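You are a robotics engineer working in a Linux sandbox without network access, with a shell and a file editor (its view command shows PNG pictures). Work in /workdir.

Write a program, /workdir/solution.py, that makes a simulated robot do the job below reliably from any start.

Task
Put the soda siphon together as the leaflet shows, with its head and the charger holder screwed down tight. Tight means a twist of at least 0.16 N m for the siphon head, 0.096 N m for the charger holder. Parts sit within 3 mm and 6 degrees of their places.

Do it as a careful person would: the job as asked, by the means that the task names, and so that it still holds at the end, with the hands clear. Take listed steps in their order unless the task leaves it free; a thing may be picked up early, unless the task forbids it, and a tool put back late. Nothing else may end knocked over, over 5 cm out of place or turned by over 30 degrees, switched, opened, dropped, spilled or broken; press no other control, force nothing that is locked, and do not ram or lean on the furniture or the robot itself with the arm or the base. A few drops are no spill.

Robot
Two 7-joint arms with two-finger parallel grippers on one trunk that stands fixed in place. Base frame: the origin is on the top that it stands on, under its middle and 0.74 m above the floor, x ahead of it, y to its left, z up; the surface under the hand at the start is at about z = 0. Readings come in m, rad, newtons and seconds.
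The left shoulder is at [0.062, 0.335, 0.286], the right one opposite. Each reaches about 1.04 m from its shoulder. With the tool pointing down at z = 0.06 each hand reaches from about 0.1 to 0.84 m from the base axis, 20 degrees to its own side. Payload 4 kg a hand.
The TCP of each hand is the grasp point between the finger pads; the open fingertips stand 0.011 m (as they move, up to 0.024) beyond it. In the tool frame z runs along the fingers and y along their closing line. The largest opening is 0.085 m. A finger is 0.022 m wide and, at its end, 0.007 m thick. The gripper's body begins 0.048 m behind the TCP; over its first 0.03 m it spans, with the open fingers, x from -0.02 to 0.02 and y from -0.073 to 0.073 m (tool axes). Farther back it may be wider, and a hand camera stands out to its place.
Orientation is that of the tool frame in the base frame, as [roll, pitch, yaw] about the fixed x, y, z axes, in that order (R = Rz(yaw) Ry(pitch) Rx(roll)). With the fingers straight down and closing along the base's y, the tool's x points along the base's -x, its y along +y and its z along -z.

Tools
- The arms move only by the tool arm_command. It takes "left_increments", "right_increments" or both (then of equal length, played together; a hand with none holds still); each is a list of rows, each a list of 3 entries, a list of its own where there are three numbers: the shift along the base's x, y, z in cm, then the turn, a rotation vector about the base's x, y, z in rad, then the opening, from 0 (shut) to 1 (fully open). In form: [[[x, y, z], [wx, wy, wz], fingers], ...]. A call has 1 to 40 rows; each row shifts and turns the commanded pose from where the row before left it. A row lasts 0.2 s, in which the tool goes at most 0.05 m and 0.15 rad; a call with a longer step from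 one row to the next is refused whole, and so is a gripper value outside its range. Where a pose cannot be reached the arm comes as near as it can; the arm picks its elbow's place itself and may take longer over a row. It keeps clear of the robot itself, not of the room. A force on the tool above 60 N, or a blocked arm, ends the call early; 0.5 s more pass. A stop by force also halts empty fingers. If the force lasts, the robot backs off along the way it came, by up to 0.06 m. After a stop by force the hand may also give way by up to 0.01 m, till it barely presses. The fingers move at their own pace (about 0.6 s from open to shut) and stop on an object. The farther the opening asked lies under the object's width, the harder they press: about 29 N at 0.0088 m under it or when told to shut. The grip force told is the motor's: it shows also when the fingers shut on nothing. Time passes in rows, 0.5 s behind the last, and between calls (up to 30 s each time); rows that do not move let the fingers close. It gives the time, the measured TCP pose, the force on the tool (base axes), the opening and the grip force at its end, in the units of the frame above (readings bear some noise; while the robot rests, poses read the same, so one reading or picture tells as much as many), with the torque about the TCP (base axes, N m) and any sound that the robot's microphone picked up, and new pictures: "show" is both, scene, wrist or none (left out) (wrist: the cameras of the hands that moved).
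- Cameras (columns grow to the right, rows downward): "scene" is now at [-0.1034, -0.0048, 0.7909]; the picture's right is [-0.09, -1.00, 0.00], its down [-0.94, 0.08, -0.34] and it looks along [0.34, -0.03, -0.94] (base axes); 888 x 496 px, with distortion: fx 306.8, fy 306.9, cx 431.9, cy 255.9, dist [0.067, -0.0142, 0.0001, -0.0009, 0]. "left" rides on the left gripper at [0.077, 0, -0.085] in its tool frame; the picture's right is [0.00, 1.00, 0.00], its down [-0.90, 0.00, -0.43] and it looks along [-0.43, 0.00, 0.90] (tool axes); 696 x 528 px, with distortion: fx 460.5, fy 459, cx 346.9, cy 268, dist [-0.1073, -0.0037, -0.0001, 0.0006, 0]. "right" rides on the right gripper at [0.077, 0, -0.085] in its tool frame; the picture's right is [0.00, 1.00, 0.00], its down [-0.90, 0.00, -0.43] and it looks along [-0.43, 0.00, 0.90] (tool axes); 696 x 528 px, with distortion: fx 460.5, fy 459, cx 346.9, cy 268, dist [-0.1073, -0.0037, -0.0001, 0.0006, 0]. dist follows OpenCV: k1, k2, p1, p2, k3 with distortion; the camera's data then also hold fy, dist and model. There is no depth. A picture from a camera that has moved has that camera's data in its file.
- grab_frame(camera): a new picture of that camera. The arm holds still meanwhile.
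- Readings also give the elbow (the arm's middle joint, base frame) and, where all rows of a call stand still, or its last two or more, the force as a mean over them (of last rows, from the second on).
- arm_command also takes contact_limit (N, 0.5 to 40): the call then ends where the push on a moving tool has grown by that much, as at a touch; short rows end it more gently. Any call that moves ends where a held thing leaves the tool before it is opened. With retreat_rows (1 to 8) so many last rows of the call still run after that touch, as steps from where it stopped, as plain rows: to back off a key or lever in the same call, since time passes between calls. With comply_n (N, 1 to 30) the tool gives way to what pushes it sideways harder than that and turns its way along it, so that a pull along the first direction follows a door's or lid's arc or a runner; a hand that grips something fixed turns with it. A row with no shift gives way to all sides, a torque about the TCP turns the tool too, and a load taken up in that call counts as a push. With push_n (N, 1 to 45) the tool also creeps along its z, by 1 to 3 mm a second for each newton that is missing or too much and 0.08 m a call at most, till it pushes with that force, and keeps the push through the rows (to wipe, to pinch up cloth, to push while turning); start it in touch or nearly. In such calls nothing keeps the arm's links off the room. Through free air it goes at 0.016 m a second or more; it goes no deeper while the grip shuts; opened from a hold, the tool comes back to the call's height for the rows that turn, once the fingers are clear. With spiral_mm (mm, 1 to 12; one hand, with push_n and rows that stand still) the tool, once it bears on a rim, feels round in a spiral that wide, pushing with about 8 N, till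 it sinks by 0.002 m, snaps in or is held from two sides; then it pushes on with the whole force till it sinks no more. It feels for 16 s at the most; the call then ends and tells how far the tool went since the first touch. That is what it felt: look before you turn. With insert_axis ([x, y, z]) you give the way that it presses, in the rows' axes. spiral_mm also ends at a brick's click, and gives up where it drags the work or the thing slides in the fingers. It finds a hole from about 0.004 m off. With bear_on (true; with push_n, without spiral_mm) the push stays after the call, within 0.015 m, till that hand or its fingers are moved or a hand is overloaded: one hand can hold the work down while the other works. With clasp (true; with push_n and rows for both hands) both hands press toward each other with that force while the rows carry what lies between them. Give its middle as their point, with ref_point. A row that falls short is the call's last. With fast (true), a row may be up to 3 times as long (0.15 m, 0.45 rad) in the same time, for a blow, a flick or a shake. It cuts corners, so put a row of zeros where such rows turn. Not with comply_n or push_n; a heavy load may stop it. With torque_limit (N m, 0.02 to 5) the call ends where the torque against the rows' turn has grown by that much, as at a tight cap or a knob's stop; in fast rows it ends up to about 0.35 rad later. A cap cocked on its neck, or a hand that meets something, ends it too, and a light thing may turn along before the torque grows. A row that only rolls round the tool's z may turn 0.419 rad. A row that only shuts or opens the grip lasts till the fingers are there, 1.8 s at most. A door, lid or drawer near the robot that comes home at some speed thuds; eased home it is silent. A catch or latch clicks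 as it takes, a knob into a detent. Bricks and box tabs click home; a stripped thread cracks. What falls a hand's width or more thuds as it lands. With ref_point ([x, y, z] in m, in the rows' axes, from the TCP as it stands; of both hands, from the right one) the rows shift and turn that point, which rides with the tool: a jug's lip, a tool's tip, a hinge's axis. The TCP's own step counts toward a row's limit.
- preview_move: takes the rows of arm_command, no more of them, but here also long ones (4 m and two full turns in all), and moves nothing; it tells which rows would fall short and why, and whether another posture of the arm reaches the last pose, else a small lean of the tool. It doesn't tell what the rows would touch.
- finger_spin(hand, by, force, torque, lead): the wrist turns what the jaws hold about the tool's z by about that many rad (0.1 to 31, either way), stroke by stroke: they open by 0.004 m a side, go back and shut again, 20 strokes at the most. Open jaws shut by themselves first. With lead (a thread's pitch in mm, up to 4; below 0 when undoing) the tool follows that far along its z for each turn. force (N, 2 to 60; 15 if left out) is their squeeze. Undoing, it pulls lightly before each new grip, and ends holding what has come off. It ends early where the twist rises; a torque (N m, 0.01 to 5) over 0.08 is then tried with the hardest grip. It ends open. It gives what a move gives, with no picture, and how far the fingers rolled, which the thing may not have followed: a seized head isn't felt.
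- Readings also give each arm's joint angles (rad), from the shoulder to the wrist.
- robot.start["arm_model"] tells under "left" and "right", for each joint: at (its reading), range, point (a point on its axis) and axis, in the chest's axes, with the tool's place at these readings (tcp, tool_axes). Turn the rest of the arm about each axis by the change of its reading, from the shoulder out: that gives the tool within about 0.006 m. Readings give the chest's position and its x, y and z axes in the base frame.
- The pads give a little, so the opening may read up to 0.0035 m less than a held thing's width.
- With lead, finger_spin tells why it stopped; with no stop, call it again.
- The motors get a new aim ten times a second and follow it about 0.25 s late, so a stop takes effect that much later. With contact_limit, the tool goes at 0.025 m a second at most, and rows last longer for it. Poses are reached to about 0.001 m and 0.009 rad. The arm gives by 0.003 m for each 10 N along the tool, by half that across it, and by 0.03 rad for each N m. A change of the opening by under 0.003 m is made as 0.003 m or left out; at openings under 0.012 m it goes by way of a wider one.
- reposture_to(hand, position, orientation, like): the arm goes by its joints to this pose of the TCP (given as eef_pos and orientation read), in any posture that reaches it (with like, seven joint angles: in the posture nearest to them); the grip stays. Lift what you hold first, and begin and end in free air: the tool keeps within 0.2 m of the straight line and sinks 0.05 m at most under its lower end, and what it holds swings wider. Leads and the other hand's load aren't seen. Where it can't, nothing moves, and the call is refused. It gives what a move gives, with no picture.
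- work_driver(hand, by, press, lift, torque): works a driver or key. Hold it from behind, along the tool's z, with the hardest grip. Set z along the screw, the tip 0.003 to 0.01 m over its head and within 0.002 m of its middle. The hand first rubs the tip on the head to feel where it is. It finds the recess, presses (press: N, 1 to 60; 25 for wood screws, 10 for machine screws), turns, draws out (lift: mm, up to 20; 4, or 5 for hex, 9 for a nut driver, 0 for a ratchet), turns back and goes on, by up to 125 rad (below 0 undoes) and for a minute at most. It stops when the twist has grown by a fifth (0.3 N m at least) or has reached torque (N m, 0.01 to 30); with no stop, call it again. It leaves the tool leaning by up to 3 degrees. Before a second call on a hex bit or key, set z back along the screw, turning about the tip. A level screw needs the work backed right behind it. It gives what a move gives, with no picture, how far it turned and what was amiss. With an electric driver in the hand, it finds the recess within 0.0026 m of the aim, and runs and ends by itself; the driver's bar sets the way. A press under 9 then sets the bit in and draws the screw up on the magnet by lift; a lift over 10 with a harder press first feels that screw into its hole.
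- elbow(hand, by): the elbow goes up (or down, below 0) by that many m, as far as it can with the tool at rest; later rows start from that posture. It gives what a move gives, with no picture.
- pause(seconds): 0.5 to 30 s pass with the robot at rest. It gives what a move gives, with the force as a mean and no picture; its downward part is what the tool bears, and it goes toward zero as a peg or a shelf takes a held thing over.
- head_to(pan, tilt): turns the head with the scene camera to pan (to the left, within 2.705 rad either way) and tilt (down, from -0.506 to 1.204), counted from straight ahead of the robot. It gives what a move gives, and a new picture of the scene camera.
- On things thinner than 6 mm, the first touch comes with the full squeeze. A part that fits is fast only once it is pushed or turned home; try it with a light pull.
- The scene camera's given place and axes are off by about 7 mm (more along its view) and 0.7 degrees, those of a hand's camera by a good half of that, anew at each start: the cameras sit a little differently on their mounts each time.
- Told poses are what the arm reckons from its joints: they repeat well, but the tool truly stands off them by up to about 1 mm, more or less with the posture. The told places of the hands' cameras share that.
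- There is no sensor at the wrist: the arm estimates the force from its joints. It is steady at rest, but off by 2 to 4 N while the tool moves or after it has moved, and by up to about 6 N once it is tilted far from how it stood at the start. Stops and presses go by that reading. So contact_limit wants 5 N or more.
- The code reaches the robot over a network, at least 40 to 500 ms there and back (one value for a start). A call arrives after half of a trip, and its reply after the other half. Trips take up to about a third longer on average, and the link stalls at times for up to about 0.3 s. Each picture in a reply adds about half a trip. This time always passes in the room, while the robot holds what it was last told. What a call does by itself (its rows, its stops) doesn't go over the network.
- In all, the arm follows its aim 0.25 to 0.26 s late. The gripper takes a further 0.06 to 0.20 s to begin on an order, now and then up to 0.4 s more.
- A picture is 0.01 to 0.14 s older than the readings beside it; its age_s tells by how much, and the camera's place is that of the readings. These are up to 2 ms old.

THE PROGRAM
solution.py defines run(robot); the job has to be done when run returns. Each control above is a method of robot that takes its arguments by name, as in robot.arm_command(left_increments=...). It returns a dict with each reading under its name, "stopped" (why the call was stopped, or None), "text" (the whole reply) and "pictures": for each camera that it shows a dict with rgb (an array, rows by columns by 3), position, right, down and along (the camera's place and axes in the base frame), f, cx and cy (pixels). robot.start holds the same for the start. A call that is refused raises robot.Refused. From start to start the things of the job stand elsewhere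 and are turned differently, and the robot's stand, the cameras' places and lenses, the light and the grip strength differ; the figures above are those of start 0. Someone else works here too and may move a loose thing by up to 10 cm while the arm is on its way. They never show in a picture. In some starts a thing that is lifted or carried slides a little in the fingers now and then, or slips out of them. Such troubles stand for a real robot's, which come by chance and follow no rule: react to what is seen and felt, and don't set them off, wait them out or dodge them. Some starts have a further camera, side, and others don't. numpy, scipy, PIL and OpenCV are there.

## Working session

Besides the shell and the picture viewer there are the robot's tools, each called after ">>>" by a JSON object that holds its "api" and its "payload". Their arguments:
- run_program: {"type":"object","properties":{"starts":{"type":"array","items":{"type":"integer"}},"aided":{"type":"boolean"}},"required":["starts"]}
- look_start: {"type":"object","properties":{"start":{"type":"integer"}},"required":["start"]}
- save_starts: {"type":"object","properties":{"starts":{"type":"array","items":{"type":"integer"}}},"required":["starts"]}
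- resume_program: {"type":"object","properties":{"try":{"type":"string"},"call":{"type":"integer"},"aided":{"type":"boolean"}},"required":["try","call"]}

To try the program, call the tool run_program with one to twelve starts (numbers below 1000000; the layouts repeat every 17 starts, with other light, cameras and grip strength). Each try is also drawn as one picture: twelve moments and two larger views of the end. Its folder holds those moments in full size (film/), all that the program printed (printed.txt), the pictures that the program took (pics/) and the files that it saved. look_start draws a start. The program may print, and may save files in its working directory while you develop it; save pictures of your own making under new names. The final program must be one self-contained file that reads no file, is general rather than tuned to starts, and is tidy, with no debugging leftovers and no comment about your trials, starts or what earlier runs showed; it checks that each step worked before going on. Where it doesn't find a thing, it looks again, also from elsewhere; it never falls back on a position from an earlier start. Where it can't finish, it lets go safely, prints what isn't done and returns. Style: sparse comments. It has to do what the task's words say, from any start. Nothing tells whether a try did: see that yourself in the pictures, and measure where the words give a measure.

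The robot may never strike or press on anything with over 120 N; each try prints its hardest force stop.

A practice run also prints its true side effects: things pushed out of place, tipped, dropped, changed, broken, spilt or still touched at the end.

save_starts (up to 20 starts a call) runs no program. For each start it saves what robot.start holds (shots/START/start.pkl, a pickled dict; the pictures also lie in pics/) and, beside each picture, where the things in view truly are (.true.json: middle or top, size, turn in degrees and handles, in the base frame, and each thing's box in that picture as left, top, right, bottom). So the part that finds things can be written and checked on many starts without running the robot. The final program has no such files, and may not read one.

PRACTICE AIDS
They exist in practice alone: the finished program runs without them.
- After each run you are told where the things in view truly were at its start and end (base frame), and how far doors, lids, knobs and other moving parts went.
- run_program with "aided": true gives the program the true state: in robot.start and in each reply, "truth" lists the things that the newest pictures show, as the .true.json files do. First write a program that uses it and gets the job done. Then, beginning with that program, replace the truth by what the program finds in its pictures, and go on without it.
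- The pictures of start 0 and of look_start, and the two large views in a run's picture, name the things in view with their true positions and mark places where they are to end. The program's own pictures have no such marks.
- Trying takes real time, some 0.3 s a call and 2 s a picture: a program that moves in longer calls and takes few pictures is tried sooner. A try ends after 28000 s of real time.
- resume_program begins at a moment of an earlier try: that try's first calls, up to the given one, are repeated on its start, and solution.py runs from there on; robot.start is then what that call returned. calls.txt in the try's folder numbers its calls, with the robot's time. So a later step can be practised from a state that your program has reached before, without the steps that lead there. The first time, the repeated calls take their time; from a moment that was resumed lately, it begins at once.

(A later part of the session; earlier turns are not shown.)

>>> {"api": "run_program", "payload": {"starts": [100,101,102,103,104,105,106,107,108,109,110,111]}}

```text
start 100: the program ran to its end; ended at 954 s after 414 calls; force stops 0; side effects: none; picture: runs/021_start100/film.png
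truly, at the start (base frame, m): siphon bottle middle [0.246, -0.112, 0.09], turned -57.0 degrees; neck collar middle [0.228, 0.028, 0.015], turned -49.0 degrees; level sleeve middle [0.187, 0.123, 0.034], turned -54.0 degrees; riser tube middle [0.287, 0.182, 0.091], turned -90.0 degrees; rubber seal middle [0.204, 0.272, 0.014], turned -132.0 degrees; soda charger middle [0.336, -0.347, 0.042], turned 104.0 degrees; siphon head middle [0.103, -0.104, 0.025], turned -103.0 degrees; charger holder middle [0.212, -0.221, 0.027], turned 145.0 degrees; green work board middle [0.307, -0.078, 0.035], turned -90.0 degrees
truly, at the end (base frame, m): siphon bottle middle [0.246, -0.113, 0.09], turned -55.0 degrees; neck collar middle [0.246, -0.113, 0.145], turned -70.0 degrees; siphon head middle [0.247, -0.11, 0.194], turned 74.0 degrees; charger holder middle [0.246, -0.113, 0.248], turned -99.0 degrees
er [  1.1   0.2 218.3] col 0.93 tilt 0.1 spin 0 sup 0.79
   spin 1 None 6.283 4 tcp [ 0.246 -0.113  0.281] None t 799.0
    inspect holder [  1.4   0.  216.6] col 0.93 tilt 0.1 spin 0 sup 0.79
   spin 1 None 6.283 4 tcp [ 0.247 -0.113  0.279] None t 833.5
    inspect holder [  1.4   0.  214.4] col 0.92 tilt 0.0 spin 0 sup 0.78
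   spin 1 None 6.283 4 tcp [ 0.246 -0.113  0.278] None t 867.9
    inspect holder [  1.5  -0.3 212.4] col 0.92 tilt 0.0 spin 0 sup 0.78
   spin 1 the twist at the wrist rose to the torque asked for 5.707 5 tcp [ 0.246 -0.113  0.278] None t 912.4
    inspect holder [  0.6   1.  210.5] col 0.95 tilt 0.1 spin -0 sup 0.74
   spin 1 the twist at the wrist rose to the torque asked for 0.035 2 tcp [ 0.247 -0.113  0.278] None t 925.5
    inspect holder [  0.4   1.  210.4] col 0.94 tilt 0.0 spin -0 sup 0.76
    inspect holder [  0.4   0.1 208.5] col 0.96 tilt 0.4 spin -0 sup 0.76
DUMP holder 948.5 calls 412
The siphon is put together, with head and charger holder tight.

start 101: the program ran to its end; ended at 977 s after 573 calls; force stops 0; side effects: none; picture: runs/021_start101/film.png
truly, at the start (base frame, m): siphon bottle middle [0.224, 0.182, 0.09], turned -21.0 degrees; neck collar middle [0.232, 0.386, 0.015], turned -159.0 degrees; level sleeve middle [0.105, 0.092, 0.025], turned 70.0 degrees; riser tube middle [0.287, 0.282, 0.091], turned -90.0 degrees; rubber seal middle [0.221, 0.304, 0.014], turned -22.0 degrees; soda charger middle [0.296, -0.28, 0.042], turned 144.0 degrees; siphon head middle [0.183, -0.176, 0.034], turned 10.0 degrees; charger holder middle [0.145, -0.047, 0.026], turned 96.0 degrees; green work board middle [0.307, 0.022, 0.035], turned -90.0 degrees
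truly, at the end (base frame, m): siphon bottle middle [0.328, 0.025, 0.09], turned -10.0 degrees; neck collar middle [0.328, 0.024, 0.145], turned 5.0 degrees; siphon head middle [0.325, 0.023, 0.194], turned -151.0 degrees; charger holder middle [0.328, 0.025, 0.248], turned -97.0 degrees
   inspect holder [  1.8   0.4 215.7] col 0.93 tilt 0.0 spin -0 sup 0.73
   spin 1 None 6.283 4 tcp [0.327 0.023 0.279] None t 859.6
    inspect holder [  2.    0.7 213.5] col 0.92 tilt 0.0 spin 0 sup 0.73
   spin 1 None 6.283 4 tcp [0.328 0.023 0.278] None t 893.5
    inspect holder [  2.6   1.5 211.8] col 0.93 tilt 0.1 spin 0 sup 0.73
   spin 1 None 6.283 4 tcp [0.328 0.025 0.276] None t 927.4
    inspect holder [  3.1   2.2 209.4] col 0.85 tilt 0.1 spin 0 sup 0.72
   spin 1 the twist at the wrist rose to the torque asked for 0.035 2 tcp [0.328 0.025 0.276] None t 939.9
    inspect holder [  3.    2.3 209.9] col 0.93 tilt 0.0 spin 0 sup 0.70
   spin 1 the twist at the wrist rose to the torque asked for 0.035 2 tcp [0.328 0.025 0.276] None t 952.5
    inspect holder [  2.9   2.1 209.6] col 0.89 tilt 0.0 spin -0 sup 0.71
    inspect holder [ -0.2  -0.2 208.5] col 0.93 tilt 0.2 spin -0 sup 0.76
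DUMP holder 972.6 calls 571
The siphon is put together, with head and charger holder tight.

start 102: the program ran to its end; ended at 980 s after 431 calls; force stops 0; side effects: none; picture: runs/021_start102/film.png
truly, at the start (base frame, m): siphon bottle middle [0.237, 0.035, 0.09], turned -127.0 degrees; neck collar middle [0.207, 0.147, 0.015], turned -90.0 degrees; level sleeve middle [0.111, 0.183, 0.017], turned -74.0 degrees; riser tube middle [0.287, 0.282, 0.091], turned -90.0 degrees; rubber seal middle [0.062, 0.227, 0.005], turned -118.0 degrees; soda charger middle [0.265, -0.262, 0.042], turned -79.0 degrees; siphon head middle [0.19, -0.164, 0.034], turned 95.0 degrees; charger holder middle [0.094, 0.003, 0.018], turned 118.0 degrees; green work board middle [0.307, 0.022, 0.035], turned -90.0 degrees
truly, at the end (base frame, m): siphon bottle middle [0.237, 0.035, 0.09], turned -127.0 degrees; neck collar middle [0.236, 0.035, 0.145], turned -95.0 degrees; level sleeve middle [0.237, 0.034, 0.154], turned 109.0 degrees; riser tube middle [0.287, 0.282, 0.091], turned -90.0 degrees; rubber seal middle [0.062, 0.227, 0.005], turned -118.0 degrees; soda charger middle [0.265, -0.262, 0.042], turned -79.0 degrees; siphon head middle [0.19, -0.164, 0.034], turned 95.0 degrees; charger holder middle [0.094, 0.003, 0.018], turned 118.0 degrees
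eve?']
SETBACK Setback the sleeve is not where it was t 737.2 calls 323 ['pick', 'g', 'reach', 'look_at', 'forget']
   spot ['sleeve?']
   spot ['sleeve?']
   spot ['sleeve?']
   spot ['sleeve?']
   spot ['sleeve?']
   spot ['sleeve?']
   spot ['sleeve?']
   spot ['sleeve?']
   spot ['sleeve?']
   spot ['sleeve?']
   spot ['sleeve?']
   spot ['sleeve?']
   spot ['sleeve?']
   spot ['sleeve?']
   spot ['sleeve?']
   spot ['sleeve?']
   spot ['sleeve?']
   spot ['sleeve?']
   spot ['sleeve?']
   spot ['sleeve?']
   spot ['sleeve?']
   spot ['sleeve?']
   spot ['sleeve?']
   spot ['sleeve?']
   spot ['sleeve?']
   spot ['sleeve?']
   spot ['sleeve?']
   spot ['sleeve?']
   spot ['sleeve?']
   spot ['sleeve?']
   spot ['sleeve?']
   spot ['sleeve?']
   spot ['sleeve?']
   spot ['sleeve?']
   spot ['sleeve?']
   spot ['sleeve?']
SETBACK Lost the sleeve is not to be found t 975.7 calls 430 ['find']
Stopped: the sleeve is not to be found.
Not done: sleeve, tube, seal, head, charger, holder.

start 103: the program ran to its end; ended at 874 s after 403 calls; force stops 0; side effects: none; picture: runs/021_start103/film.png
truly, at the start (base frame, m): siphon bottle middle [0.235, 0.03, 0.09], turned -56.0 degrees; neck collar middle [0.134, 0.183, 0.012], turned -91.0 degrees; level sleeve middle [0.253, 0.236, 0.034], turned 102.0 degrees; riser tube middle [0.287, 0.182, 0.091], turned -90.0 degrees; rubber seal middle [0.142, 0.0, 0.012], turned -164.0 degrees; soda charger middle [0.287, -0.434, 0.042], turned 81.0 degrees; siphon head middle [0.18, -0.206, 0.034], turned -131.0 degrees; charger holder middle [0.236, -0.427, 0.027], turned -146.0 degrees; green work board middle [0.307, -0.078, 0.035], turned -90.0 degrees; siphon leaflet middle [0.585, -0.45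, 0.133], turned -89.0 degrees
truly, at the end (base frame, m): siphon bottle middle [0.236, 0.029, 0.09], turned -60.0 degrees; neck collar middle [0.236, 0.029, 0.145], turned -162.0 degrees; siphon head middle [0.234, 0.032, 0.194], turned 128.0 degrees; charger holder middle [0.236, 0.029, 0.248], turned -54.0 degrees
   inspect holder [  0.8  -0.2 217.8] col 0.94 tilt 0.1 spin -0 sup 0.72
   spin 1 None 6.283 4 tcp [0.236 0.029 0.282] None t 717.3
    inspect holder [  0.7  -0.3 215.8] col 0.94 tilt 0.0 spin -0 sup 0.73
   spin 1 None 6.283 4 tcp [0.236 0.029 0.281] None t 751.4
    inspect holder [  0.9  -0.4 213.6] col 0.94 tilt 0.0 spin -0 sup 0.74
   spin 1 None 6.283 4 tcp [0.237 0.03  0.28 ] None t 785.8
    inspect holder [  0.7  -0.2 211.7] col 0.94 tilt 0.0 spin 0 sup 0.74
   spin 1 the twist at the wrist rose to the torque asked for 5.707 5 tcp [0.236 0.031 0.279] None t 829.3
    inspect holder [ -0.4   0.4 209.6] col 0.99 tilt 0.0 spin 0 sup 0.73
   spin 1 the twist at the wrist rose to the torque asked for 0.035 2 tcp [0.236 0.031 0.279] None t 842.1
    inspect holder [ -0.1   0.6 209.6] col 0.97 tilt 0.1 spin 0 sup 0.74
    inspect holder [  0.1  -0.1 208.5] col 0.95 tilt 0.4 spin 0 sup 0.77
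DUMP holder 869.6 calls 401
The siphon is put together, with head and charger holder tight.

start 104: the program ran to its end; ended at 939 s after 462 calls; force stops 0; side effects: none; picture: runs/021_start104/film.png
truly, at the start (base frame, m): siphon bottle middle [0.126, -0.187, 0.081], turned 178.0 degrees; neck collar middle [0.288, 0.066, 0.015], turned -130.0 degrees; level sleeve middle [0.303, 0.28, 0.034], turned 80.0 degrees; riser tube middle [0.337, 0.182, 0.091], turned -90.0 degrees; rubber seal middle [0.188, 0.141, 0.011], turned -150.0 degrees; soda charger middle [0.312, -0.388, 0.042], turned -143.0 degrees; siphon head middle [0.293, -0.297, 0.034], turned 23.0 degrees; charger holder middle [0.165, -0.087, 0.018], turned -108.0 degrees; green work board middle [0.357, -0.078, 0.035], turned -90.0 degrees; siphon leaflet middle [0.633, -0.433, 0.133], turned -92.0 degrees
truly, at the end (base frame, m): siphon bottle middle [0.372, -0.078, 0.09], turned 179.0 degrees; neck collar middle [0.372, -0.079, 0.145], turned -134.0 degrees; level sleeve middle [0.372, -0.079, 0.154], turned -169.0 degrees; riser tube middle [0.373, -0.079, 0.107], turned -113.0 degrees; rubber seal middle [0.374, -0.079, 0.184], turned -40.0 degrees; soda charger middle [0.312, -0.388, 0.042], turned -143.0 degrees; siphon head middle [0.293, -0.297, 0.034], turned 23.0 degrees; charger holder middle [0.165, -0.087, 0.018], turned -108.0 degrees
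t ['seal?']
   spot ['seal?']
   spot ['seal?']
   spot ['seal?']
   spot ['seal?']
   spot ['seal?']
SETBACK Lost the seal is not to be found t 627.1 calls 338 ['find']
   spot ['seal?']
   spot ['seal?']
   spot ['seal?']
   spot ['seal?']
   spot ['seal?']
   spot ['seal?']
   spot ['seal?']
   spot ['seal?']
   spot ['seal?']
   spot ['seal?']
   spot ['seal?']
   spot ['seal?']
   spot ['seal?']
   spot ['seal?']
   spot ['seal?']
   spot ['seal?']
   spot ['seal?']
   spot ['seal?']
   spot ['seal?']
   spot ['seal?']
   spot ['seal?']
   spot ['seal?']
   spot ['seal?']
   spot ['seal?']
   spot ['seal?']
   spot ['seal?']
   spot ['seal?']
   spot ['seal?']
   spot ['seal?']
   spot ['seal?']
   spot ['seal?']
   spot ['seal?']
   spot ['seal?']
   spot ['seal?']
   spot ['seal?']
   spot ['seal?']
   spot ['seal?']
   spot ['seal?']
SETBACK Lost the seal is not to be found t 934.1 calls 460 ['find']
Stopped: the seal is not to be found.
Not done: seal, head, charger, holder.

start 105: the program ran to its end; ended at 798 s after 462 calls; force stops 1, the hardest at 62 N; side effects: none; picture: runs/021_start105/film.png
truly, at the start (base frame, m): siphon bottle middle [0.249, 0.017, 0.09], turned 14.0 degrees; neck collar middle [0.091, 0.141, 0.006], turned 98.0 degrees; level sleeve middle [0.163, 0.244, 0.034], turned 100.0 degrees; riser tube middle [0.287, 0.282, 0.091], turned -90.0 degrees; rubber seal middle [0.213, 0.16, 0.014], turned 79.0 degrees; soda charger middle [0.267, -0.315, 0.042], turned -34.0 degrees; siphon head middle [0.12, -0.011, 0.025], turned 117.0 degrees; charger holder middle [0.218, -0.14, 0.027], turned 94.0 degrees; green work board middle [0.307, 0.022, 0.035], turned -90.0 degrees
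truly, at the end (base frame, m): siphon bottle middle [0.248, 0.017, 0.09], turned 15.0 degrees; neck collar middle [0.248, 0.016, 0.145], turned 78.0 degrees; soda charger middle [0.267, -0.315, 0.042], turned -34.0 degrees; siphon head middle [0.257, 0.037, 0.211], turned -69.0 degrees; charger holder middle [0.215, -0.14, 0.027], turned -175.0 degrees
spot ['bottle?']
SETBACK Setback the bottle is not where it was t 741.6 calls 418 ['seat', 'line_up', 'g', 'measure', 'forget']
   spot ['bottle?']
   spot [('bottle', [0.249, 0.017, 0.09], 1.0)]
   spot ['bottle?']
SETBACK Setback the bottle is not where it was t 763.3 calls 428 ['seat', 'line_up', 'g', 'measure', 'forget']
   spot ['bottle?']
   spot [('bottle', [0.249, 0.017, 0.09], 1.0)]
   spot ['bottle?']
SETBACK Setback the bottle is not where it was t 785.5 calls 439 ['seat', 'line_up', 'g', 'measure', 'forget']
Stopped: the bottle is not where it was.
      ! arm_command stopped in row 7 (left hand): the force on the tool passed its limit at 62 N (the readings are from after the stop); the commanded pose is now the measured one sound None t 789.8
      ! arm_command stopped in row 1 (left hand): the force on the tool changed by as much as was asked; the commanded pose now lies on the row's line, as far along as the tool got sound None t 790.9
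Not done: head, charger, holder.

start 106: the program ran to its end; ended at 960 s after 518 calls; force stops 0; side effects: none; picture: runs/021_start106/film.png
truly, at the start (base frame, m): siphon bottle middle [0.3, 0.028, 0.09], turned -145.0 degrees; neck collar middle [0.286, 0.155, 0.015], turned -88.0 degrees; level sleeve middle [0.073, 0.168, 0.025], turned 102.0 degrees; riser tube middle [0.337, 0.232, 0.091], turned -90.0 degrees; rubber seal middle [0.155, 0.095, 0.005], turned -130.0 degrees; soda charger middle [0.324, -0.148, 0.042], turned -65.0 degrees; siphon head middle [0.153, -0.083, 0.025], turned -107.0 degrees; charger holder middle [0.277, -0.289, 0.027], turned 113.0 degrees; green work board middle [0.357, -0.028, 0.035], turned -90.0 degrees
truly, at the end (base frame, m): siphon bottle middle [0.301, 0.029, 0.09], turned -141.0 degrees; neck collar middle [0.3, 0.028, 0.145], turned -83.0 degrees; siphon head middle [0.304, 0.028, 0.194], turned -9.0 degrees; charger holder middle [0.301, 0.029, 0.248], turned -78.0 degrees
    inspect holder [  1.3   0.7 218.1] col 0.94 tilt 0.1 spin -0 sup 0.78
   spin 1 None 6.283 4 tcp [0.3   0.029 0.282] None t 808.6
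    inspect holder [  1.1   0.8 216. ] col 0.91 tilt 0.0 spin -0 sup 0.79
   spin 1 None 6.283 4 tcp [0.3   0.029 0.28 ] None t 842.7
    inspect holder [  1.5   0.6 214. ] col 0.94 tilt 0.0 spin 0 sup 0.78
   spin 1 None 6.283 4 tcp [0.299 0.029 0.278] None t 877.9
    inspect holder [  1.4   0.9 212.1] col 0.92 tilt 0.1 spin 0 sup 0.77
   spin 1 the twist at the wrist rose to the torque asked for 5.707 5 tcp [0.3   0.028 0.278] None t 921.0
    inspect holder [  0.6   1.6 210. ] col 0.98 tilt 0.1 spin 0 sup 0.75
   spin 1 the twist at the wrist rose to the torque asked for 0.017 2 tcp [0.3   0.029 0.278] None t 933.6
    inspect holder [  0.4   1.4 210. ] col 0.98 tilt 0.1 spin 0 sup 0.77
    inspect holder [  0.   -0.2 208.5] col 0.96 tilt 0.2 spin 0 sup 0.80
DUMP holder 955.3 calls 516
The siphon is put together, with head and charger holder tight.

start 107: the program ran to its end; ended at 963 s after 418 calls; force stops 0; side effects: none; picture: runs/021_start107/film.png
truly, at the start (base frame, m): siphon bottle middle [0.211, -0.356, 0.09], turned 99.0 degrees; neck collar middle [0.227, -0.031, 0.015], turned 71.0 degrees; level sleeve middle [0.156, -0.198, 0.025], turned -160.0 degrees; riser tube middle [0.337, 0.132, 0.091], turned -90.0 degrees; rubber seal middle [0.236, 0.146, 0.014], turned 103.0 degrees; soda charger middle [0.432, -0.387, 0.042], turned -114.0 degrees; siphon head middle [0.306, -0.27, 0.034], turned -94.0 degrees; charger holder middle [0.265, -0.483, 0.027], turned -84.0 degrees; green work board middle [0.357, -0.128, 0.035], turned -90.0 degrees; siphon leaflet middle [0.637, -0.51, 0.133], turned -90.0 degrees
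truly, at the end (base frame, m): siphon bottle middle [0.359, 0.016, 0.09], turned 103.0 degrees; neck collar middle [0.359, 0.016, 0.145], turned 30.0 degrees; siphon head middle [0.36, 0.019, 0.194], turned 68.0 degrees; charger holder middle [0.359, 0.016, 0.248], turned -46.0 degrees
0
    inspect holder [  0.3   0.3 217.4] col 0.94 tilt 0.1 spin 0 sup 0.67
   spin 1 None 6.283 4 tcp [0.358 0.015 0.282] None t 800.4
    inspect holder [  0.2   0.6 215.7] col 0.95 tilt 0.1 spin 0 sup 0.67
   spin 1 None 6.283 4 tcp [0.358 0.015 0.281] None t 836.7
    inspect holder [  0.4   0.8 213.3] col 0.94 tilt 0.1 spin 0 sup 0.68
   spin 1 None 6.283 4 tcp [0.359 0.016 0.279] None t 872.9
    inspect holder [  0.4   1.4 211.4] col 0.94 tilt 0.1 spin 0 sup 0.67
   spin 1 the twist at the wrist rose to the torque asked for 5.934 5 tcp [0.359 0.016 0.278] None t 917.8
    inspect holder [  0.6   1.2 209.5] col 0.94 tilt 0.1 spin 0 sup 0.68
   spin 1 the twist at the wrist rose to the torque asked for 0.035 2 tcp [0.359 0.016 0.278] None t 930.9
    inspect holder [  0.1   0.9 209.5] col 0.94 tilt 0.1 spin 0 sup 0.68
    inspect holder [ -0.    0.2 208.5] col 0.96 tilt 0.1 spin 0 sup 0.79
DUMP holder 957.7 calls 416
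The siphon is put together, with head and charger holder tight.

start 108: the program ran to its end; ended at 647 s after 348 calls; force stops 0; side effects: none; picture: runs/021_start108/film.png
truly, at the start (base frame, m): siphon bottle middle [0.24, 0.043, 0.09], turned 167.0 degrees; neck collar middle [0.109, -0.156, 0.006], turned -129.0 degrees; level sleeve middle [0.214, -0.111, 0.034], turned 155.0 degrees; riser tube middle [0.287, 0.182, 0.091], turned -90.0 degrees; rubber seal middle [0.098, 0.027, 0.005], turned 22.0 degrees; soda charger middle [0.367, -0.366, 0.042], turned 93.0 degrees; siphon head middle [0.224, -0.228, 0.034], turned -134.0 degrees; charger holder middle [0.249, -0.454, 0.027], turned 56.0 degrees; siphon leaflet middle [0.582, -0.39, 0.133], turned -91.0 degrees; green work board middle [0.307, -0.078, 0.035], turned -90.0 degrees
truly, at the end (base frame, m): siphon bottle middle [0.24, 0.044, 0.09], turned 168.0 degrees; neck collar middle [0.239, 0.044, 0.145], turned -108.0 degrees; soda charger middle [0.24, 0.043, 0.238], turned 163.0 degrees; siphon head middle [0.237, 0.044, 0.194], turned -179.0 degrees; charger holder middle [0.248, -0.454, 0.027], turned 56.0 degrees
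wn t 635.8 calls 342 ['seat', 'put_down']
SETBACK Setback no place to put the holder down t 635.8 calls 342 ['seat', 'put_down']
SETBACK Setback no place to put the holder down t 635.8 calls 342 ['seat', 'put_down']
SETBACK Setback no place to put the holder down t 635.8 calls 342 ['seat', 'put_down']
SETBACK Setback no place to put the holder down t 635.8 calls 342 ['seat', 'put_down']
SETBACK Setback no place to put the holder down t 635.8 calls 342 ['seat', 'put_down']
SETBACK Setback no place to put the holder down t 635.8 calls 342 ['seat', 'put_down']
SETBACK Setback no place to put the holder down t 635.8 calls 342 ['seat', 'put_down']
SETBACK Setback no place to put the holder down t 635.8 calls 342 ['seat', 'put_down']
Stopped: no place to put the holder down.
      ! arm_command stopped in row 3 (right hand): the force on the tool changed by as much as was asked; the commanded pose now lies on the row's line, as far along as the tool got sound None t 638.5
Not done: holder.

start 109: the program ran to its end; ended at 993 s after 477 calls; force stops 0; side effects: none; picture: runs/021_start109/film.png
truly, at the start (base frame, m): siphon bottle middle [0.174, 0.041, 0.087], turned -140.0 degrees; neck collar middle [0.261, 0.375, 0.015], turned -35.0 degrees; level sleeve middle [0.305, 0.211, 0.034], turned -8.0 degrees; riser tube middle [0.337, 0.282, 0.091], turned -90.0 degrees; rubber seal middle [0.218, 0.298, 0.014], turned -73.0 degrees; soda charger middle [0.398, -0.308, 0.042], turned -32.0 degrees; siphon head middle [0.224, -0.102, 0.034], turned 36.0 degrees; charger holder middle [0.223, -0.356, 0.027], turned -136.0 degrees; green work board middle [0.357, 0.022, 0.035], turned -90.0 degrees; siphon leaflet middle [0.634, -0.255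, 0.133], turned -91.0 degrees
truly, at the end (base frame, m): siphon bottle middle [0.296, 0.068, 0.09], turned -151.0 degrees; neck collar middle [0.295, 0.068, 0.145], turned 155.0 degrees; siphon head middle [0.293, 0.067, 0.194], turned -166.0 degrees; charger holder middle [0.296, 0.068, 0.248], turned -131.0 degrees
 inspect holder [  1.3  -0.1 216.5] col 0.91 tilt 0.1 spin 0 sup 0.72
   spin 1 None 6.283 4 tcp [0.296 0.068 0.279] None t 865.4
    inspect holder [  1.6   0.2 214.5] col 0.90 tilt 0.1 spin -0 sup 0.73
   spin 1 None 6.283 4 tcp [0.296 0.068 0.278] None t 902.6
    inspect holder [  1.8   0.3 212.3] col 0.92 tilt 0.1 spin -0 sup 0.72
   spin 1 None 6.283 4 tcp [0.297 0.068 0.276] None t 940.1
    inspect holder [  2.2   0.4 210.5] col 0.92 tilt 0.1 spin -0 sup 0.72
   spin 1 the twist at the wrist rose to the torque asked for 0.035 2 tcp [0.297 0.068 0.276] None t 952.9
    inspect holder [  2.    0.3 210.4] col 0.91 tilt 0.1 spin -0 sup 0.73
   spin 1 the twist at the wrist rose to the torque asked for 0.017 2 tcp [0.297 0.067 0.276] None t 965.7
    inspect holder [  1.9  -0.1 210.6] col 0.89 tilt 0.1 spin -0 sup 0.74
    inspect holder [  0.3  -0.2 208.7] col 0.97 tilt 0.3 spin 0 sup 0.77
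DUMP holder 988.3 calls 475
The siphon is put together, with head and charger holder tight.

start 110: the program ran to its end; ended at 804 s after 409 calls; force stops 0; side effects: none; picture: runs/021_start110/film.png
truly, at the start (base frame, m): siphon bottle middle [0.203, 0.223, 0.09], turned 13.0 degrees; neck collar middle [0.109, 0.006, 0.006], turned -148.0 degrees; level sleeve middle [0.179, 0.106, 0.034], turned 59.0 degrees; riser tube middle [0.287, 0.232, 0.091], turned -90.0 degrees; rubber seal middle [0.166, 0.303, 0.014], turned 92.0 degrees; soda charger middle [0.374, -0.279, 0.042], turned -167.0 degrees; siphon head middle [0.099, -0.22, 0.025], turned -93.0 degrees; charger holder middle [0.216, -0.161, 0.027], turned 69.0 degrees; green work board middle [0.307, -0.028, 0.035], turned -90.0 degrees
truly, at the end (base frame, m): siphon bottle middle [0.324, 0.019, 0.09], turned 14.0 degrees; neck collar middle [0.324, 0.019, 0.145], turned -58.0 degrees; siphon head middle [0.321, 0.02, 0.194], turned 162.0 degrees; charger holder middle [0.324, 0.019, 0.248], turned -104.0 degrees
inspect holder [  1.3   0.3 218. ] col 0.92 tilt 0.1 spin -0 sup 0.79
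   spin 1 None 6.283 3 tcp [0.325 0.019 0.282] None t 650.1
    inspect holder [ -0.9  -0.5 216.3] col 0.77 tilt 0.7 spin -0 sup 0.72
   spin 1 None 6.283 3 tcp [0.325 0.019 0.282] None t 685.4
    inspect holder [ -1.4  -0.8 214.2] col 0.75 tilt 0.6 spin 0 sup 0.72
   spin 1 None 6.283 3 tcp [0.325 0.019 0.282] None t 721.0
    inspect holder [ -1.1  -0.4 212.3] col 0.74 tilt 0.7 spin -0 sup 0.72
   spin 1 the twist at the wrist rose to the torque asked for 5.603 4 tcp [0.325 0.019 0.281] None t 764.5
    inspect holder [ -0.1  -1.1 209.6] col 0.85 tilt 0.5 spin -0 sup 0.63
   spin 1 the twist at the wrist rose to the torque asked for 0.017 2 tcp [0.325 0.019 0.281] None t 777.0
    inspect holder [ -0.4  -1.2 209.9] col 0.85 tilt 0.5 spin -0 sup 0.62
    inspect holder [ -0.   -0.3 208.3] col 0.96 tilt 0.5 spin -0 sup 0.67
DUMP holder 799.8 calls 407
The siphon is put together, with head and charger holder tight.

start 111: the program ran to its end; ended at 628 s after 330 calls; force stops 0; side effects: none; picture: runs/021_start111/film.png
truly, at the start (base frame, m): siphon bottle middle [0.252, 0.042, 0.09], turned -40.0 degrees; neck collar middle [0.223, 0.207, 0.015], turned 178.0 degrees; level sleeve middle [0.117, 0.164, 0.016], turned 86.0 degrees; riser tube middle [0.287, 0.382, 0.091], turned -90.0 degrees; rubber seal middle [0.24, 0.457, 0.014], turned 76.0 degrees; soda charger middle [0.286, -0.25, 0.042], turned 33.0 degrees; siphon head middle [0.134, -0.042, 0.026], turned 73.0 degrees; charger holder middle [0.162, 0.091, 0.027], turned -102.0 degrees; green work board middle [0.307, 0.122, 0.035], turned -90.0 degrees; siphon leaflet middle [0.585, -0.234, 0.133], turned -90.0 degrees
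truly, at the end (base frame, m): siphon bottle middle [0.252, 0.042, 0.09], turned -40.0 degrees; neck collar middle [0.252, 0.041, 0.145], turned 163.0 degrees; soda charger middle [0.252, 0.042, 0.238], turned -35.0 degrees; siphon head middle [0.249, 0.041, 0.194], turned -162.0 degrees; charger holder middle [0.162, 0.085, 0.027], turned -99.0 degrees
wn t 613.8 calls 324 ['seat', 'put_down']
SETBACK Setback no place to put the holder down t 613.8 calls 324 ['seat', 'put_down']
SETBACK Setback no place to put the holder down t 613.8 calls 324 ['seat', 'put_down']
SETBACK Setback no place to put the holder down t 613.8 calls 324 ['seat', 'put_down']
SETBACK Setback no place to put the holder down t 613.8 calls 324 ['seat', 'put_down']
SETBACK Setback no place to put the holder down t 613.8 calls 324 ['seat', 'put_down']
SETBACK Setback no place to put the holder down t 613.8 calls 324 ['seat', 'put_down']
SETBACK Setback no place to put the holder down t 613.8 calls 324 ['seat', 'put_down']
SETBACK Setback no place to put the holder down t 613.8 calls 324 ['seat', 'put_down']
Stopped: no place to put the holder down.
      ! arm_command stopped in row 3 (right hand): the force on the tool changed by as much as was asked; the commanded pose now lies on the row's line, as far along as the tool got sound None t 616.6
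Not done: holder.
```

```bash
cd /workdir; cat > dev/sb.sh <<'EOF'
#!/bin/bash
# setbacks per start
for d in /workdir/runs/$1*; do echo "== $(basename $d): $(grep -c meas $d/printed.txt) meas; $(grep -E '^(Not done|The siphon)' $d/printed.txt)"; grep -E 'SETBACK|  ! |Error|NONE' $d/printed.txt | grep -v 'changed by as much' | cut -c1-${2:-170} | sed 's/ t [0-9.]* calls/ c/' | uniq -c | head -${3:-12}; done
EOF
chmod +x dev/sb.sh; dev/sb.sh 021
```

```text
== 021_start100: 46 meas; The siphon is put together, with head and charger holder tight.
      1 SETBACK Blocked no clear way for the left arm c 193 ['pick', 'g', 'reach', 'go', 'travel', 'route']
      1 SETBACK Setback the holder needs another grip c 328 ['seat']
== 021_start101: 91 meas; The siphon is put together, with head and charger holder tight.
      1 SETBACK Setback the fingers missed the collar c 67 ['pick', 'squeeze']
      1 SETBACK Setback the collar is not where it was c 70 ['pick', 'g', 'reach', 'look_at', 'forget']
      1 SETBACK Setback the tube does not go in c 291 ['seat']
== 021_start102: 14 meas; Not done: sleeve, tube, seal, head, charger, holder.
      1 SETBACK Setback the collar is not where it was c 41 ['pick', 'g', 'reach', 'look_at', 'forget']
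      1 SETBACK Blocked no clear way for the right arm c 84 ['pick', 'g', 'reach', 'go', 'travel', 'route']
      1 SETBACK Setback the sleeve is not where it was c 131 ['seat', 'verify', 'forget']
      1 SETBACK Lost the sleeve is not to be found c 241 ['find']
      1 SETBACK Setback the sleeve is not where it was c 323 ['pick', 'g', 'reach', 'look_at', 'forget']
      1 SETBACK Lost the sleeve is not to be found c 430 ['find']
== 021_start103: 48 meas; The siphon is put together, with head and charger holder tight.
      1       ! arm_command stopped in row 5 (left hand): the held thing left the tool; the commanded pose is now the measured one sound None t 309.2
      1 SETBACK Setback the left hand stopped: stopped in row 5 (left hand): the held thing left the tool; the commanded pose is now the measured one c 207 ['seat', '
== 021_start104: 25 meas; Not done: seal, head, charger, holder.
      1 SETBACK Setback the bottle is not where it was c 37 ['ready_bottle', 'pick', 'g', 'reach', 'look_at', 'forget']
      1 SETBACK Setback the seal is not where it was c 216 ['seat', 'verify', 'forget']
      1 SETBACK Lost the seal is not to be found c 338 ['find']
      1 SETBACK Lost the seal is not to be found c 460 ['find']
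== 021_start105: 52 meas; Not done: head, charger, holder.
      1 SETBACK Setback the collar is not where it was c 42 ['pick', 'g', 'reach', 'look_at', 'forget']
      1 SETBACK Setback the sleeve is not where it was c 91 ['pick', 'g', 'reach', 'look_at', 'forget']
      1 SETBACK Setback the bottle is not where it was c 247 ['seat', 'line_up', 'g', 'measure', 'forget']
      1 SETBACK Setback the bottle is not where it was c 256 ['seat', 'line_up', 'g', 'measure', 'forget']
      1 SETBACK Setback the bottle is not where it was c 266 ['seat', 'line_up', 'g', 'measure', 'forget']
      1 SETBACK Setback the bottle is not where it was c 275 ['seat', 'line_up', 'g', 'measure', 'forget']
      1 SETBACK Setback the bottle is not where it was c 284 ['seat', 'line_up', 'g', 'measure', 'forget']
      1 SETBACK Setback the bottle is not where it was c 293 ['seat', 'line_up', 'g', 'measure', 'forget']
      1 SETBACK Setback the bottle is not where it was c 302 ['seat', 'line_up', 'g', 'measure', 'forget']
      1 SETBACK Setback the bottle is not where it was c 312 ['seat', 'line_up', 'g', 'measure', 'forget']
      1 SETBACK Setback the bottle is not where it was c 323 ['seat', 'line_up', 'g', 'measure', 'forget']
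      1 SETBACK Setback the bottle is not where it was c 334 ['seat', 'line_up', 'g', 'measure', 'forget']
== 021_start106: 76 meas; The siphon is put together, with head and charger holder tight.
      1       ! arm_command stopped in row 4 (left hand): the held thing left the tool; the commanded pose is now the measured one sound None t 91.1
      1 SETBACK Setback the left hand stopped: stopped in row 4 (left hand): the held thing left the tool; the commanded pose is now the measured one c 49 ['seat', 'br
      1 SETBACK Setback the seal is not where it was c 235 ['seat', 'verify', 'forget']
== 021_start107: 50 meas; The siphon is put together, with head and charger holder tight.
== 021_start108: 44 meas; Not done: holder.
      1 SETBACK Setback the seal is not where it was c 172 ['pick', 'g', 'reach', 'look_at', 'forget']
     20 SETBACK Setback no place to put the holder down c 342 ['seat', 'put_down']
== 021_start109: 52 meas; The siphon is put together, with head and charger holder tight.
      1       ! arm_command stopped in row 4 (left hand): the held thing left the tool; the commanded pose is now the measured one sound None t 168.1
      1 SETBACK Setback the left hand stopped: stopped in row 4 (left hand): the held thing left the tool; the commanded pose is now the measured one c 102 ['seat', '
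      1       ! arm_command stopped in row 2 (left hand): the held thing left the tool; the commanded pose is now the measured one sound None t 624.6
      1 SETBACK Setback the left hand stopped: stopped in row 2 (left hand): the held thing left the tool; the commanded pose is now the measured one c 351 ['seat', '
      1       ! reposture_to stopped (left hand): the held thing left the tool; the commanded pose is now the measured one sound None t 669.7
      1 SETBACK Setback stopped (left hand): the held thing left the tool; the commanded pose is now the measured one c 373 ['seat', 'bring', 'go', 'travel', 'swing_t
      1       ! reposture_to stopped (left hand): the held thing left the tool; the commanded pose is now the measured one sound None t 708.7
      1 SETBACK Setback stopped (left hand): the held thing left the tool; the commanded pose is now the measured one c 393 ['seat', 'bring', 'go', 'travel', 'swing_t
== 021_start110: 45 meas; The siphon is put together, with head and charger holder tight.
== 021_start111: 40 meas; Not done: holder.
     20 SETBACK Setback no place to put the holder down c 324 ['seat', 'put_down']
```

```bash
cd /workdir; grep -v '^ *$' runs/021_start102/printed.txt | grep -v "spot \['" | sed 's/ bz .* F / F /' | cut -c1-150 | sed -n 10,50p
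```

```text
    meas collar n2 off -0.45 -0.18 z 167.8 tilt 0.31 sup 0.73 0.77 tri -0.2 F [ 1.5  0.1 -0.7] t 120.6
    meas collar n2 off -0.25 0.04 z 155.6 tilt 0.30 sup 0.71 0.81 tri -0.1 F [ 0.9  0.5 -0.9] t 124.3
    meas collar n2 off -0.62 -0.59 z 130.2 tilt 1.81 sup 0.72 0.68 tri 0.3 F [0.9 0.4 2.3] t 128.7
    inspect collar [ -0.5  -0.6 129.9] col 0.90 tilt 1.1 spin 1 sup 0.74
DUMP collar 132.0 calls 82
  reach sleeve right lean 45.0 beyond 0.0078 spare 0.009 cost 4.3 t 132.0
SETBACK Blocked no clear way for the right arm t 138.2 calls 84 ['pick', 'g', 'reach', 'go', 'travel', 'route']
  reach sleeve left lean 35.0 beyond 0.0063 spare 0.009 cost 4.6 t 138.2
    meas sleeve n1 off 0.71 -0.25 z 196.2 tilt 0.89 sup 0.66 0.66 tri 0.0 F [-2.8  0.4  0.1] t 214.6
   watch right slant 69.0 across 108.0 t 223.4
    meas sleeve n2 off 0.75 0.17 z 181.9 tilt 0.13 sup 0.64 0.25 tri 0.0 F [-1.9  0.1  1.1] t 223.4
    meas sleeve n2 off 0.80 0.01 z 172.3 tilt 0.18 sup 0.65 0.28 tri 0.0 F [-1.9  0.8  0.1] t 225.3
    meas sleeve n2 off 0.99 -0.31 z 167.3 tilt 0.08 sup 0.68 0.30 tri 0.0 F [-1.8  0.7  0.3] t 227.2
    meas sleeve n2 off 1.01 0.57 z 165.4 tilt 0.33 sup 0.67 0.31 tri 0.2 F [-2.4  0.4  0.4] t 228.8
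    meas sleeve n2 off 0.57 0.02 z 164.7 tilt 0.30 sup 0.68 0.30 tri 0.6 F [-2.1  0.5  0.3] t 230.5
    meas sleeve n2 off 0.41 -0.30 z 155.8 tilt 0.10 sup 0.65 0.20 tri 0.0 F [-1.3  1.   1.1] t 234.2
      ! arm_command stopped in row 5 (left hand): the force on the tool changed by as much as was asked; the commanded pose now lies on the row's line
    meas sleeve n2 off 1.97 -0.29 z 119.5 tilt 0.27 sup 0.71 0.42 tri 1.1 F [-1.8 -0.9  1.2] t 239.5
    inspect sleeve [  1.1  -1.  120.2] col 1.00 tilt 1.0 spin 111 sup 0.35
    inspect sleeve [  0.7  -0.4 119.7] col 1.00 tilt 3.1 spin 111 sup 0.33
SETBACK Setback the sleeve is not where it was t 242.8 calls 131 ['seat', 'verify', 'forget']
SETBACK Lost the sleeve is not to be found t 520.5 calls 241 ['find']
   spot [('sleeve', [0.397, -0.389, 0.019], 0.03)]
  reach sleeve right lean -90.0 beyond 0.005 spare 0.02 cost 6.4 t 719.2
SETBACK Setback the sleeve is not where it was t 737.2 calls 323 ['pick', 'g', 'reach', 'look_at', 'forget']
SETBACK Lost the sleeve is not to be found t 975.7 calls 430 ['find']
Stopped: the sleeve is not to be found.
Not done: sleeve, tube, seal, head, charger, holder.
```

```bash
cd /workdir; cat > dev/ovs.py <<'EOF'
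import sys,glob,cv2,numpy as np
# ovs.py run:a-b run:a-b ...
ims=[]
for arg in sys.argv[1:]:
    run,rs=arg.split(':'); d=sorted(glob.glob(f'/workdir/runs/{run}*'))[0]
    for r in rs.split(','):
        a,b=(r.split('-')+[r])[:2]
        ims+=[cv2.imread(f'{d}/ov_{i:03d}.jpg') for i in range(int(a),int(b)+1)]
ims=[i for i in ims if i is not None]; cols=min(5,len(ims))
while len(ims)%cols: ims.append(ims[0]*0)
cv2.imwrite('/workdir/pics/a.png',np.vstack([np.hstack(ims[i:i+cols]) for i in range(0,len(ims),cols)]))
EOF
ls runs/021_start102/ov_* | wc -l; ls runs/021_start104/ov_* | wc -l;  ls runs/021_start105/ov_* | wc -l; grep -v '^ *$' runs/021_start104/printed.txt | grep -v "spot \['" | sed 's/ bz .* F / F /' | cut -c1-130 | tail -16; python3 dev/ovs.py 021_start102:22-41
```

```text
40
76
87
DUMP tube 269.6 calls 179
  reach seal left lean 45.0 beyond 0.0078 spare 0.02 cost 1.9 t 269.6
    meas seal n1 off -0.55 -0.26 z 214.8 tilt 0.37 sup 0.59 0.61 tri 0.0 F [-1.5  0.2  2.3] t 298.0
   watch right slant 46.0 across 155.0 t 301.9
    meas seal n2 off 0.48 0.83 z 200.0 tilt 1.09 sup 0.63 0.55 tri -0.0 F [-0.5 -0.9  1.6] t 301.9
    meas seal n2 off 0.30 0.27 z 190.0 tilt 0.40 sup 0.63 0.60 tri -1.1 F [-0.5 -0.2  2.1] t 303.9
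    meas seal n2 off 0.28 0.50 z 185.9 tilt 0.58 sup 0.64 0.57 tri -1.4 F [-1.  -1.   2.3] t 305.9
    meas seal n2 off -0.62 0.95 z 173.7 tilt 1.01 sup 0.67 0.73 tri -0.0 F [-1.3 -1.   0.7] t 309.8
    meas seal n2 off 0.41 -0.52 z 170.0 tilt 0.95 sup 0.67 0.68 tri -0.2 F [-1.6 -0.8  3.6] t 312.2
    inspect seal [  1.5  -0.4 170.1] col 0.29 tilt 0.6 spin 136 sup 0.68
    inspect seal [  1.5  -0.4 170.1] col 0.29 tilt 0.6 spin 136 sup 0.68
SETBACK Setback the seal is not where it was t 315.9 calls 216 ['seat', 'verify', 'forget']
SETBACK Lost the seal is not to be found t 627.1 calls 338 ['find']
SETBACK Lost the seal is not to be found t 934.1 calls 460 ['find']
Stopped: the seal is not to be found.
Not done: seal, head, charger, holder.[ WARN:0@0.041] global loadsave.cpp:275 findDecoder imread_('/workdir/runs/021_start102/ov_041.jpg'): can't open/read file: check file path/integrity
```

View /workdir/pics/a.png

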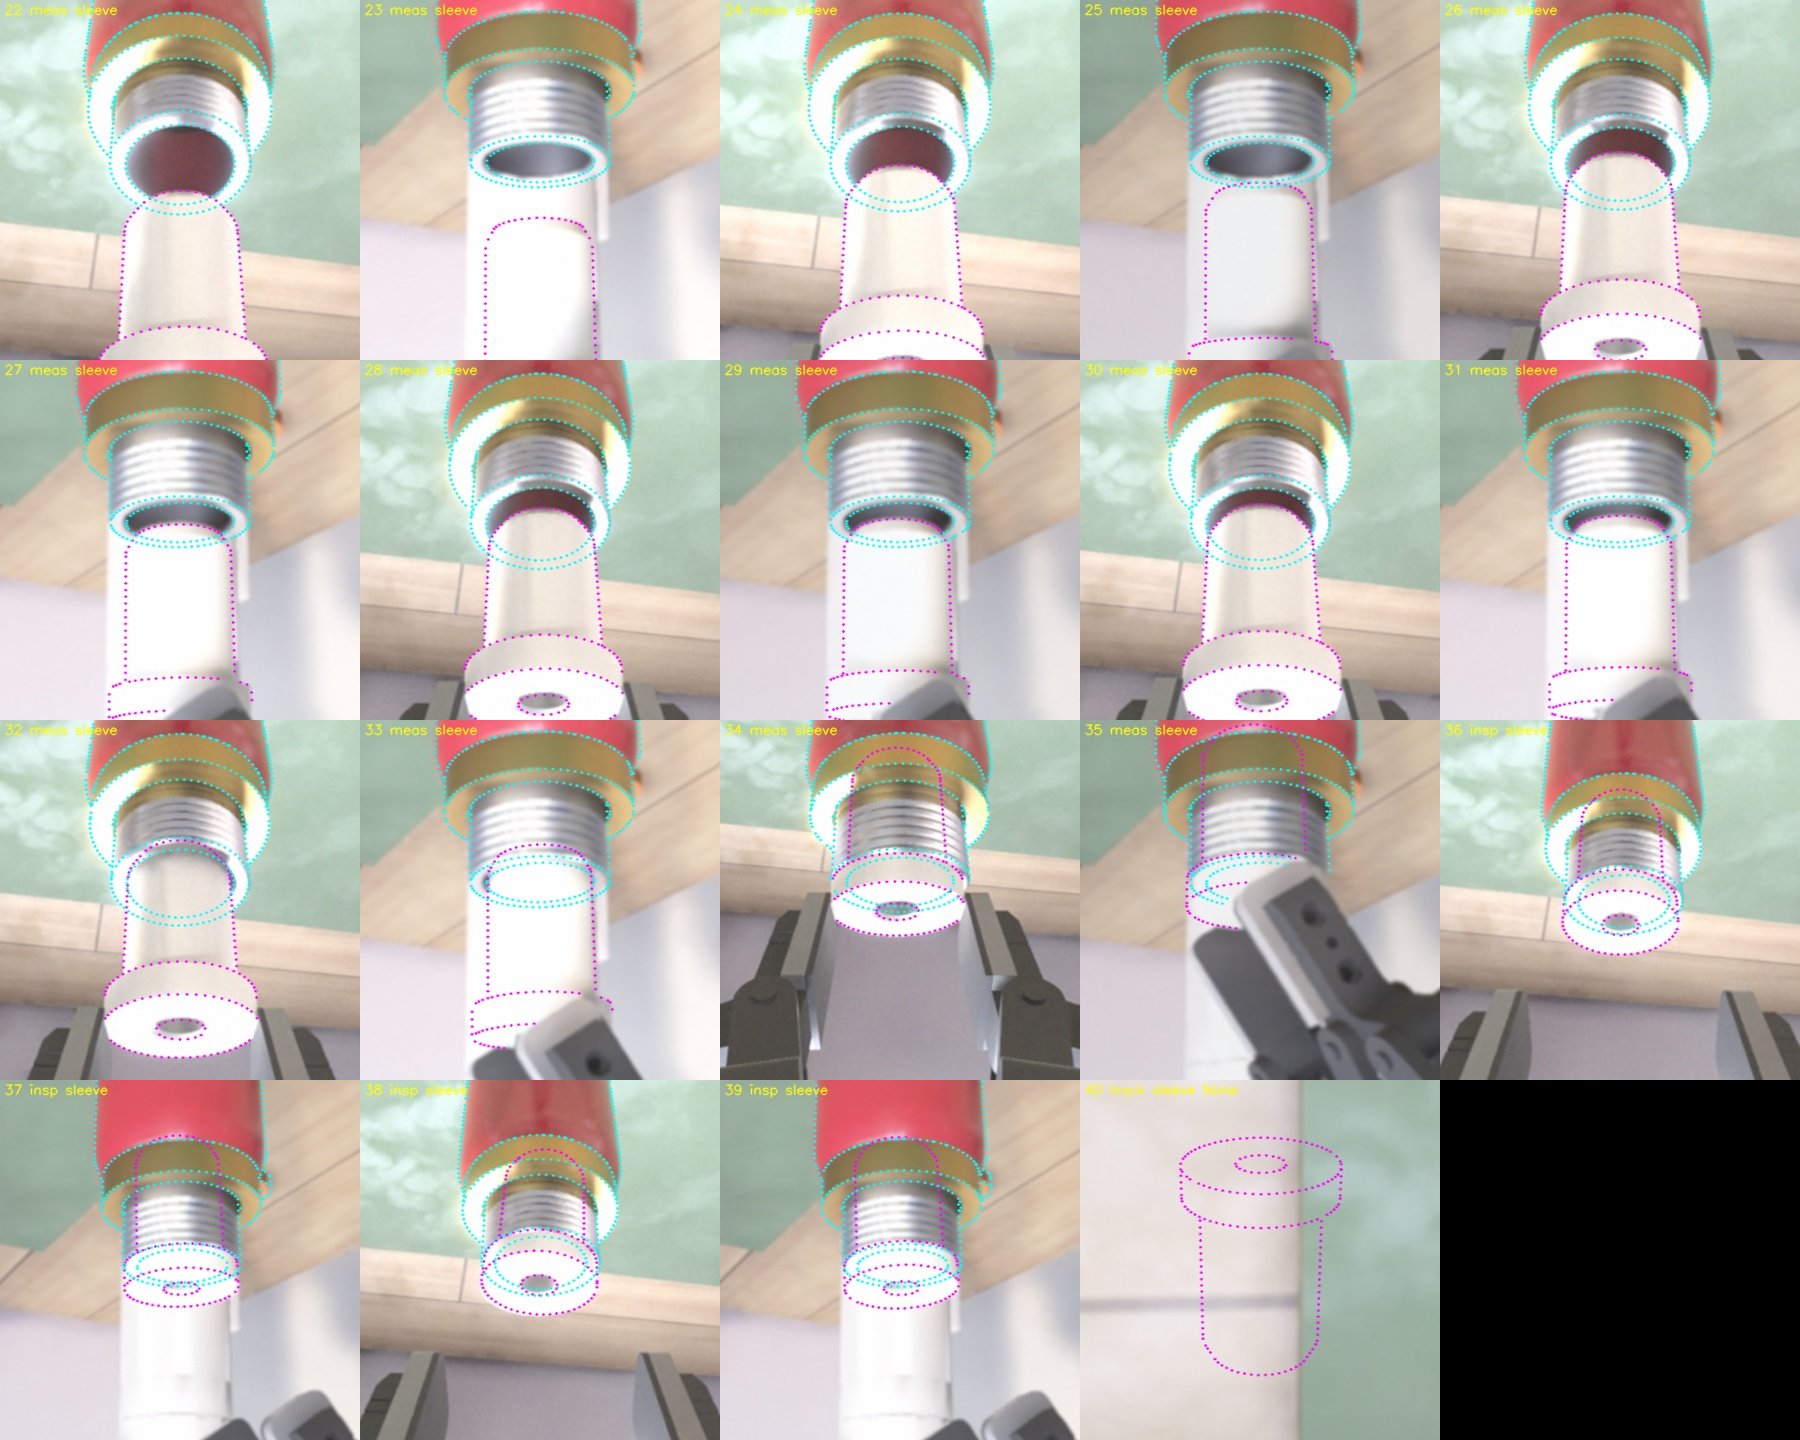

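```bash
cd /workdir; grep -v '^ *$' runs/021_start105/printed.txt | grep -v "spot \['" | sed 's/ bz .* F / F /' | cut -c1-130 | grep -n "" | sed -n '/DUMP seal/,+12p'; ls runs/021_start105/pics | grep png | sed -n 120,135p; python3 dev/ovs.py 021_start105:70-79 021_start104:71-75
```

```text
57:DUMP seal 336.1 calls 231
58:  reach head left lean 90.0 beyond 0.005 spare 0.02 cost 6.3 t 336.1
59:SETBACK Setback the bottle is not where it was t 371.0 calls 247 ['seat', 'line_up', 'g', 'measure', 'forget']
60:   spot [('bottle', [0.249, 0.018, 0.09], 1.0)]
61:SETBACK Setback the bottle is not where it was t 395.9 calls 256 ['seat', 'line_up', 'g', 'measure', 'forget']
62:   spot [('bottle', [0.249, 0.017, 0.09], 1.0)]
63:SETBACK Setback the bottle is not where it was t 417.7 calls 266 ['seat', 'line_up', 'g', 'measure', 'forget']
64:   spot [('bottle', [0.249, 0.017, 0.09], 1.0)]
65:SETBACK Setback the bottle is not where it was t 438.9 calls 275 ['seat', 'line_up', 'g', 'measure', 'forget']
66:   spot [('bottle', [0.249, 0.017, 0.09], 1.0)]
67:SETBACK Setback the bottle is not where it was t 459.6 calls 284 ['seat', 'line_up', 'g', 'measure', 'forget']
68:   spot [('bottle', [0.249, 0.018, 0.09], 1.0)]
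69:SETBACK Setback the bottle is not where it was t 480.4 calls 293 ['seat', 'line_up', 'g', 'measure', 'forget']
330_right.png
334_left.png
337_right.png
340_right.png
344_left.png
349_right.png
352_right.png
355_left.png
361_right.png
364_right.png
369_left.png
372_right.png
375_right.png
382_left.png
388_right.png
391_right.png
```

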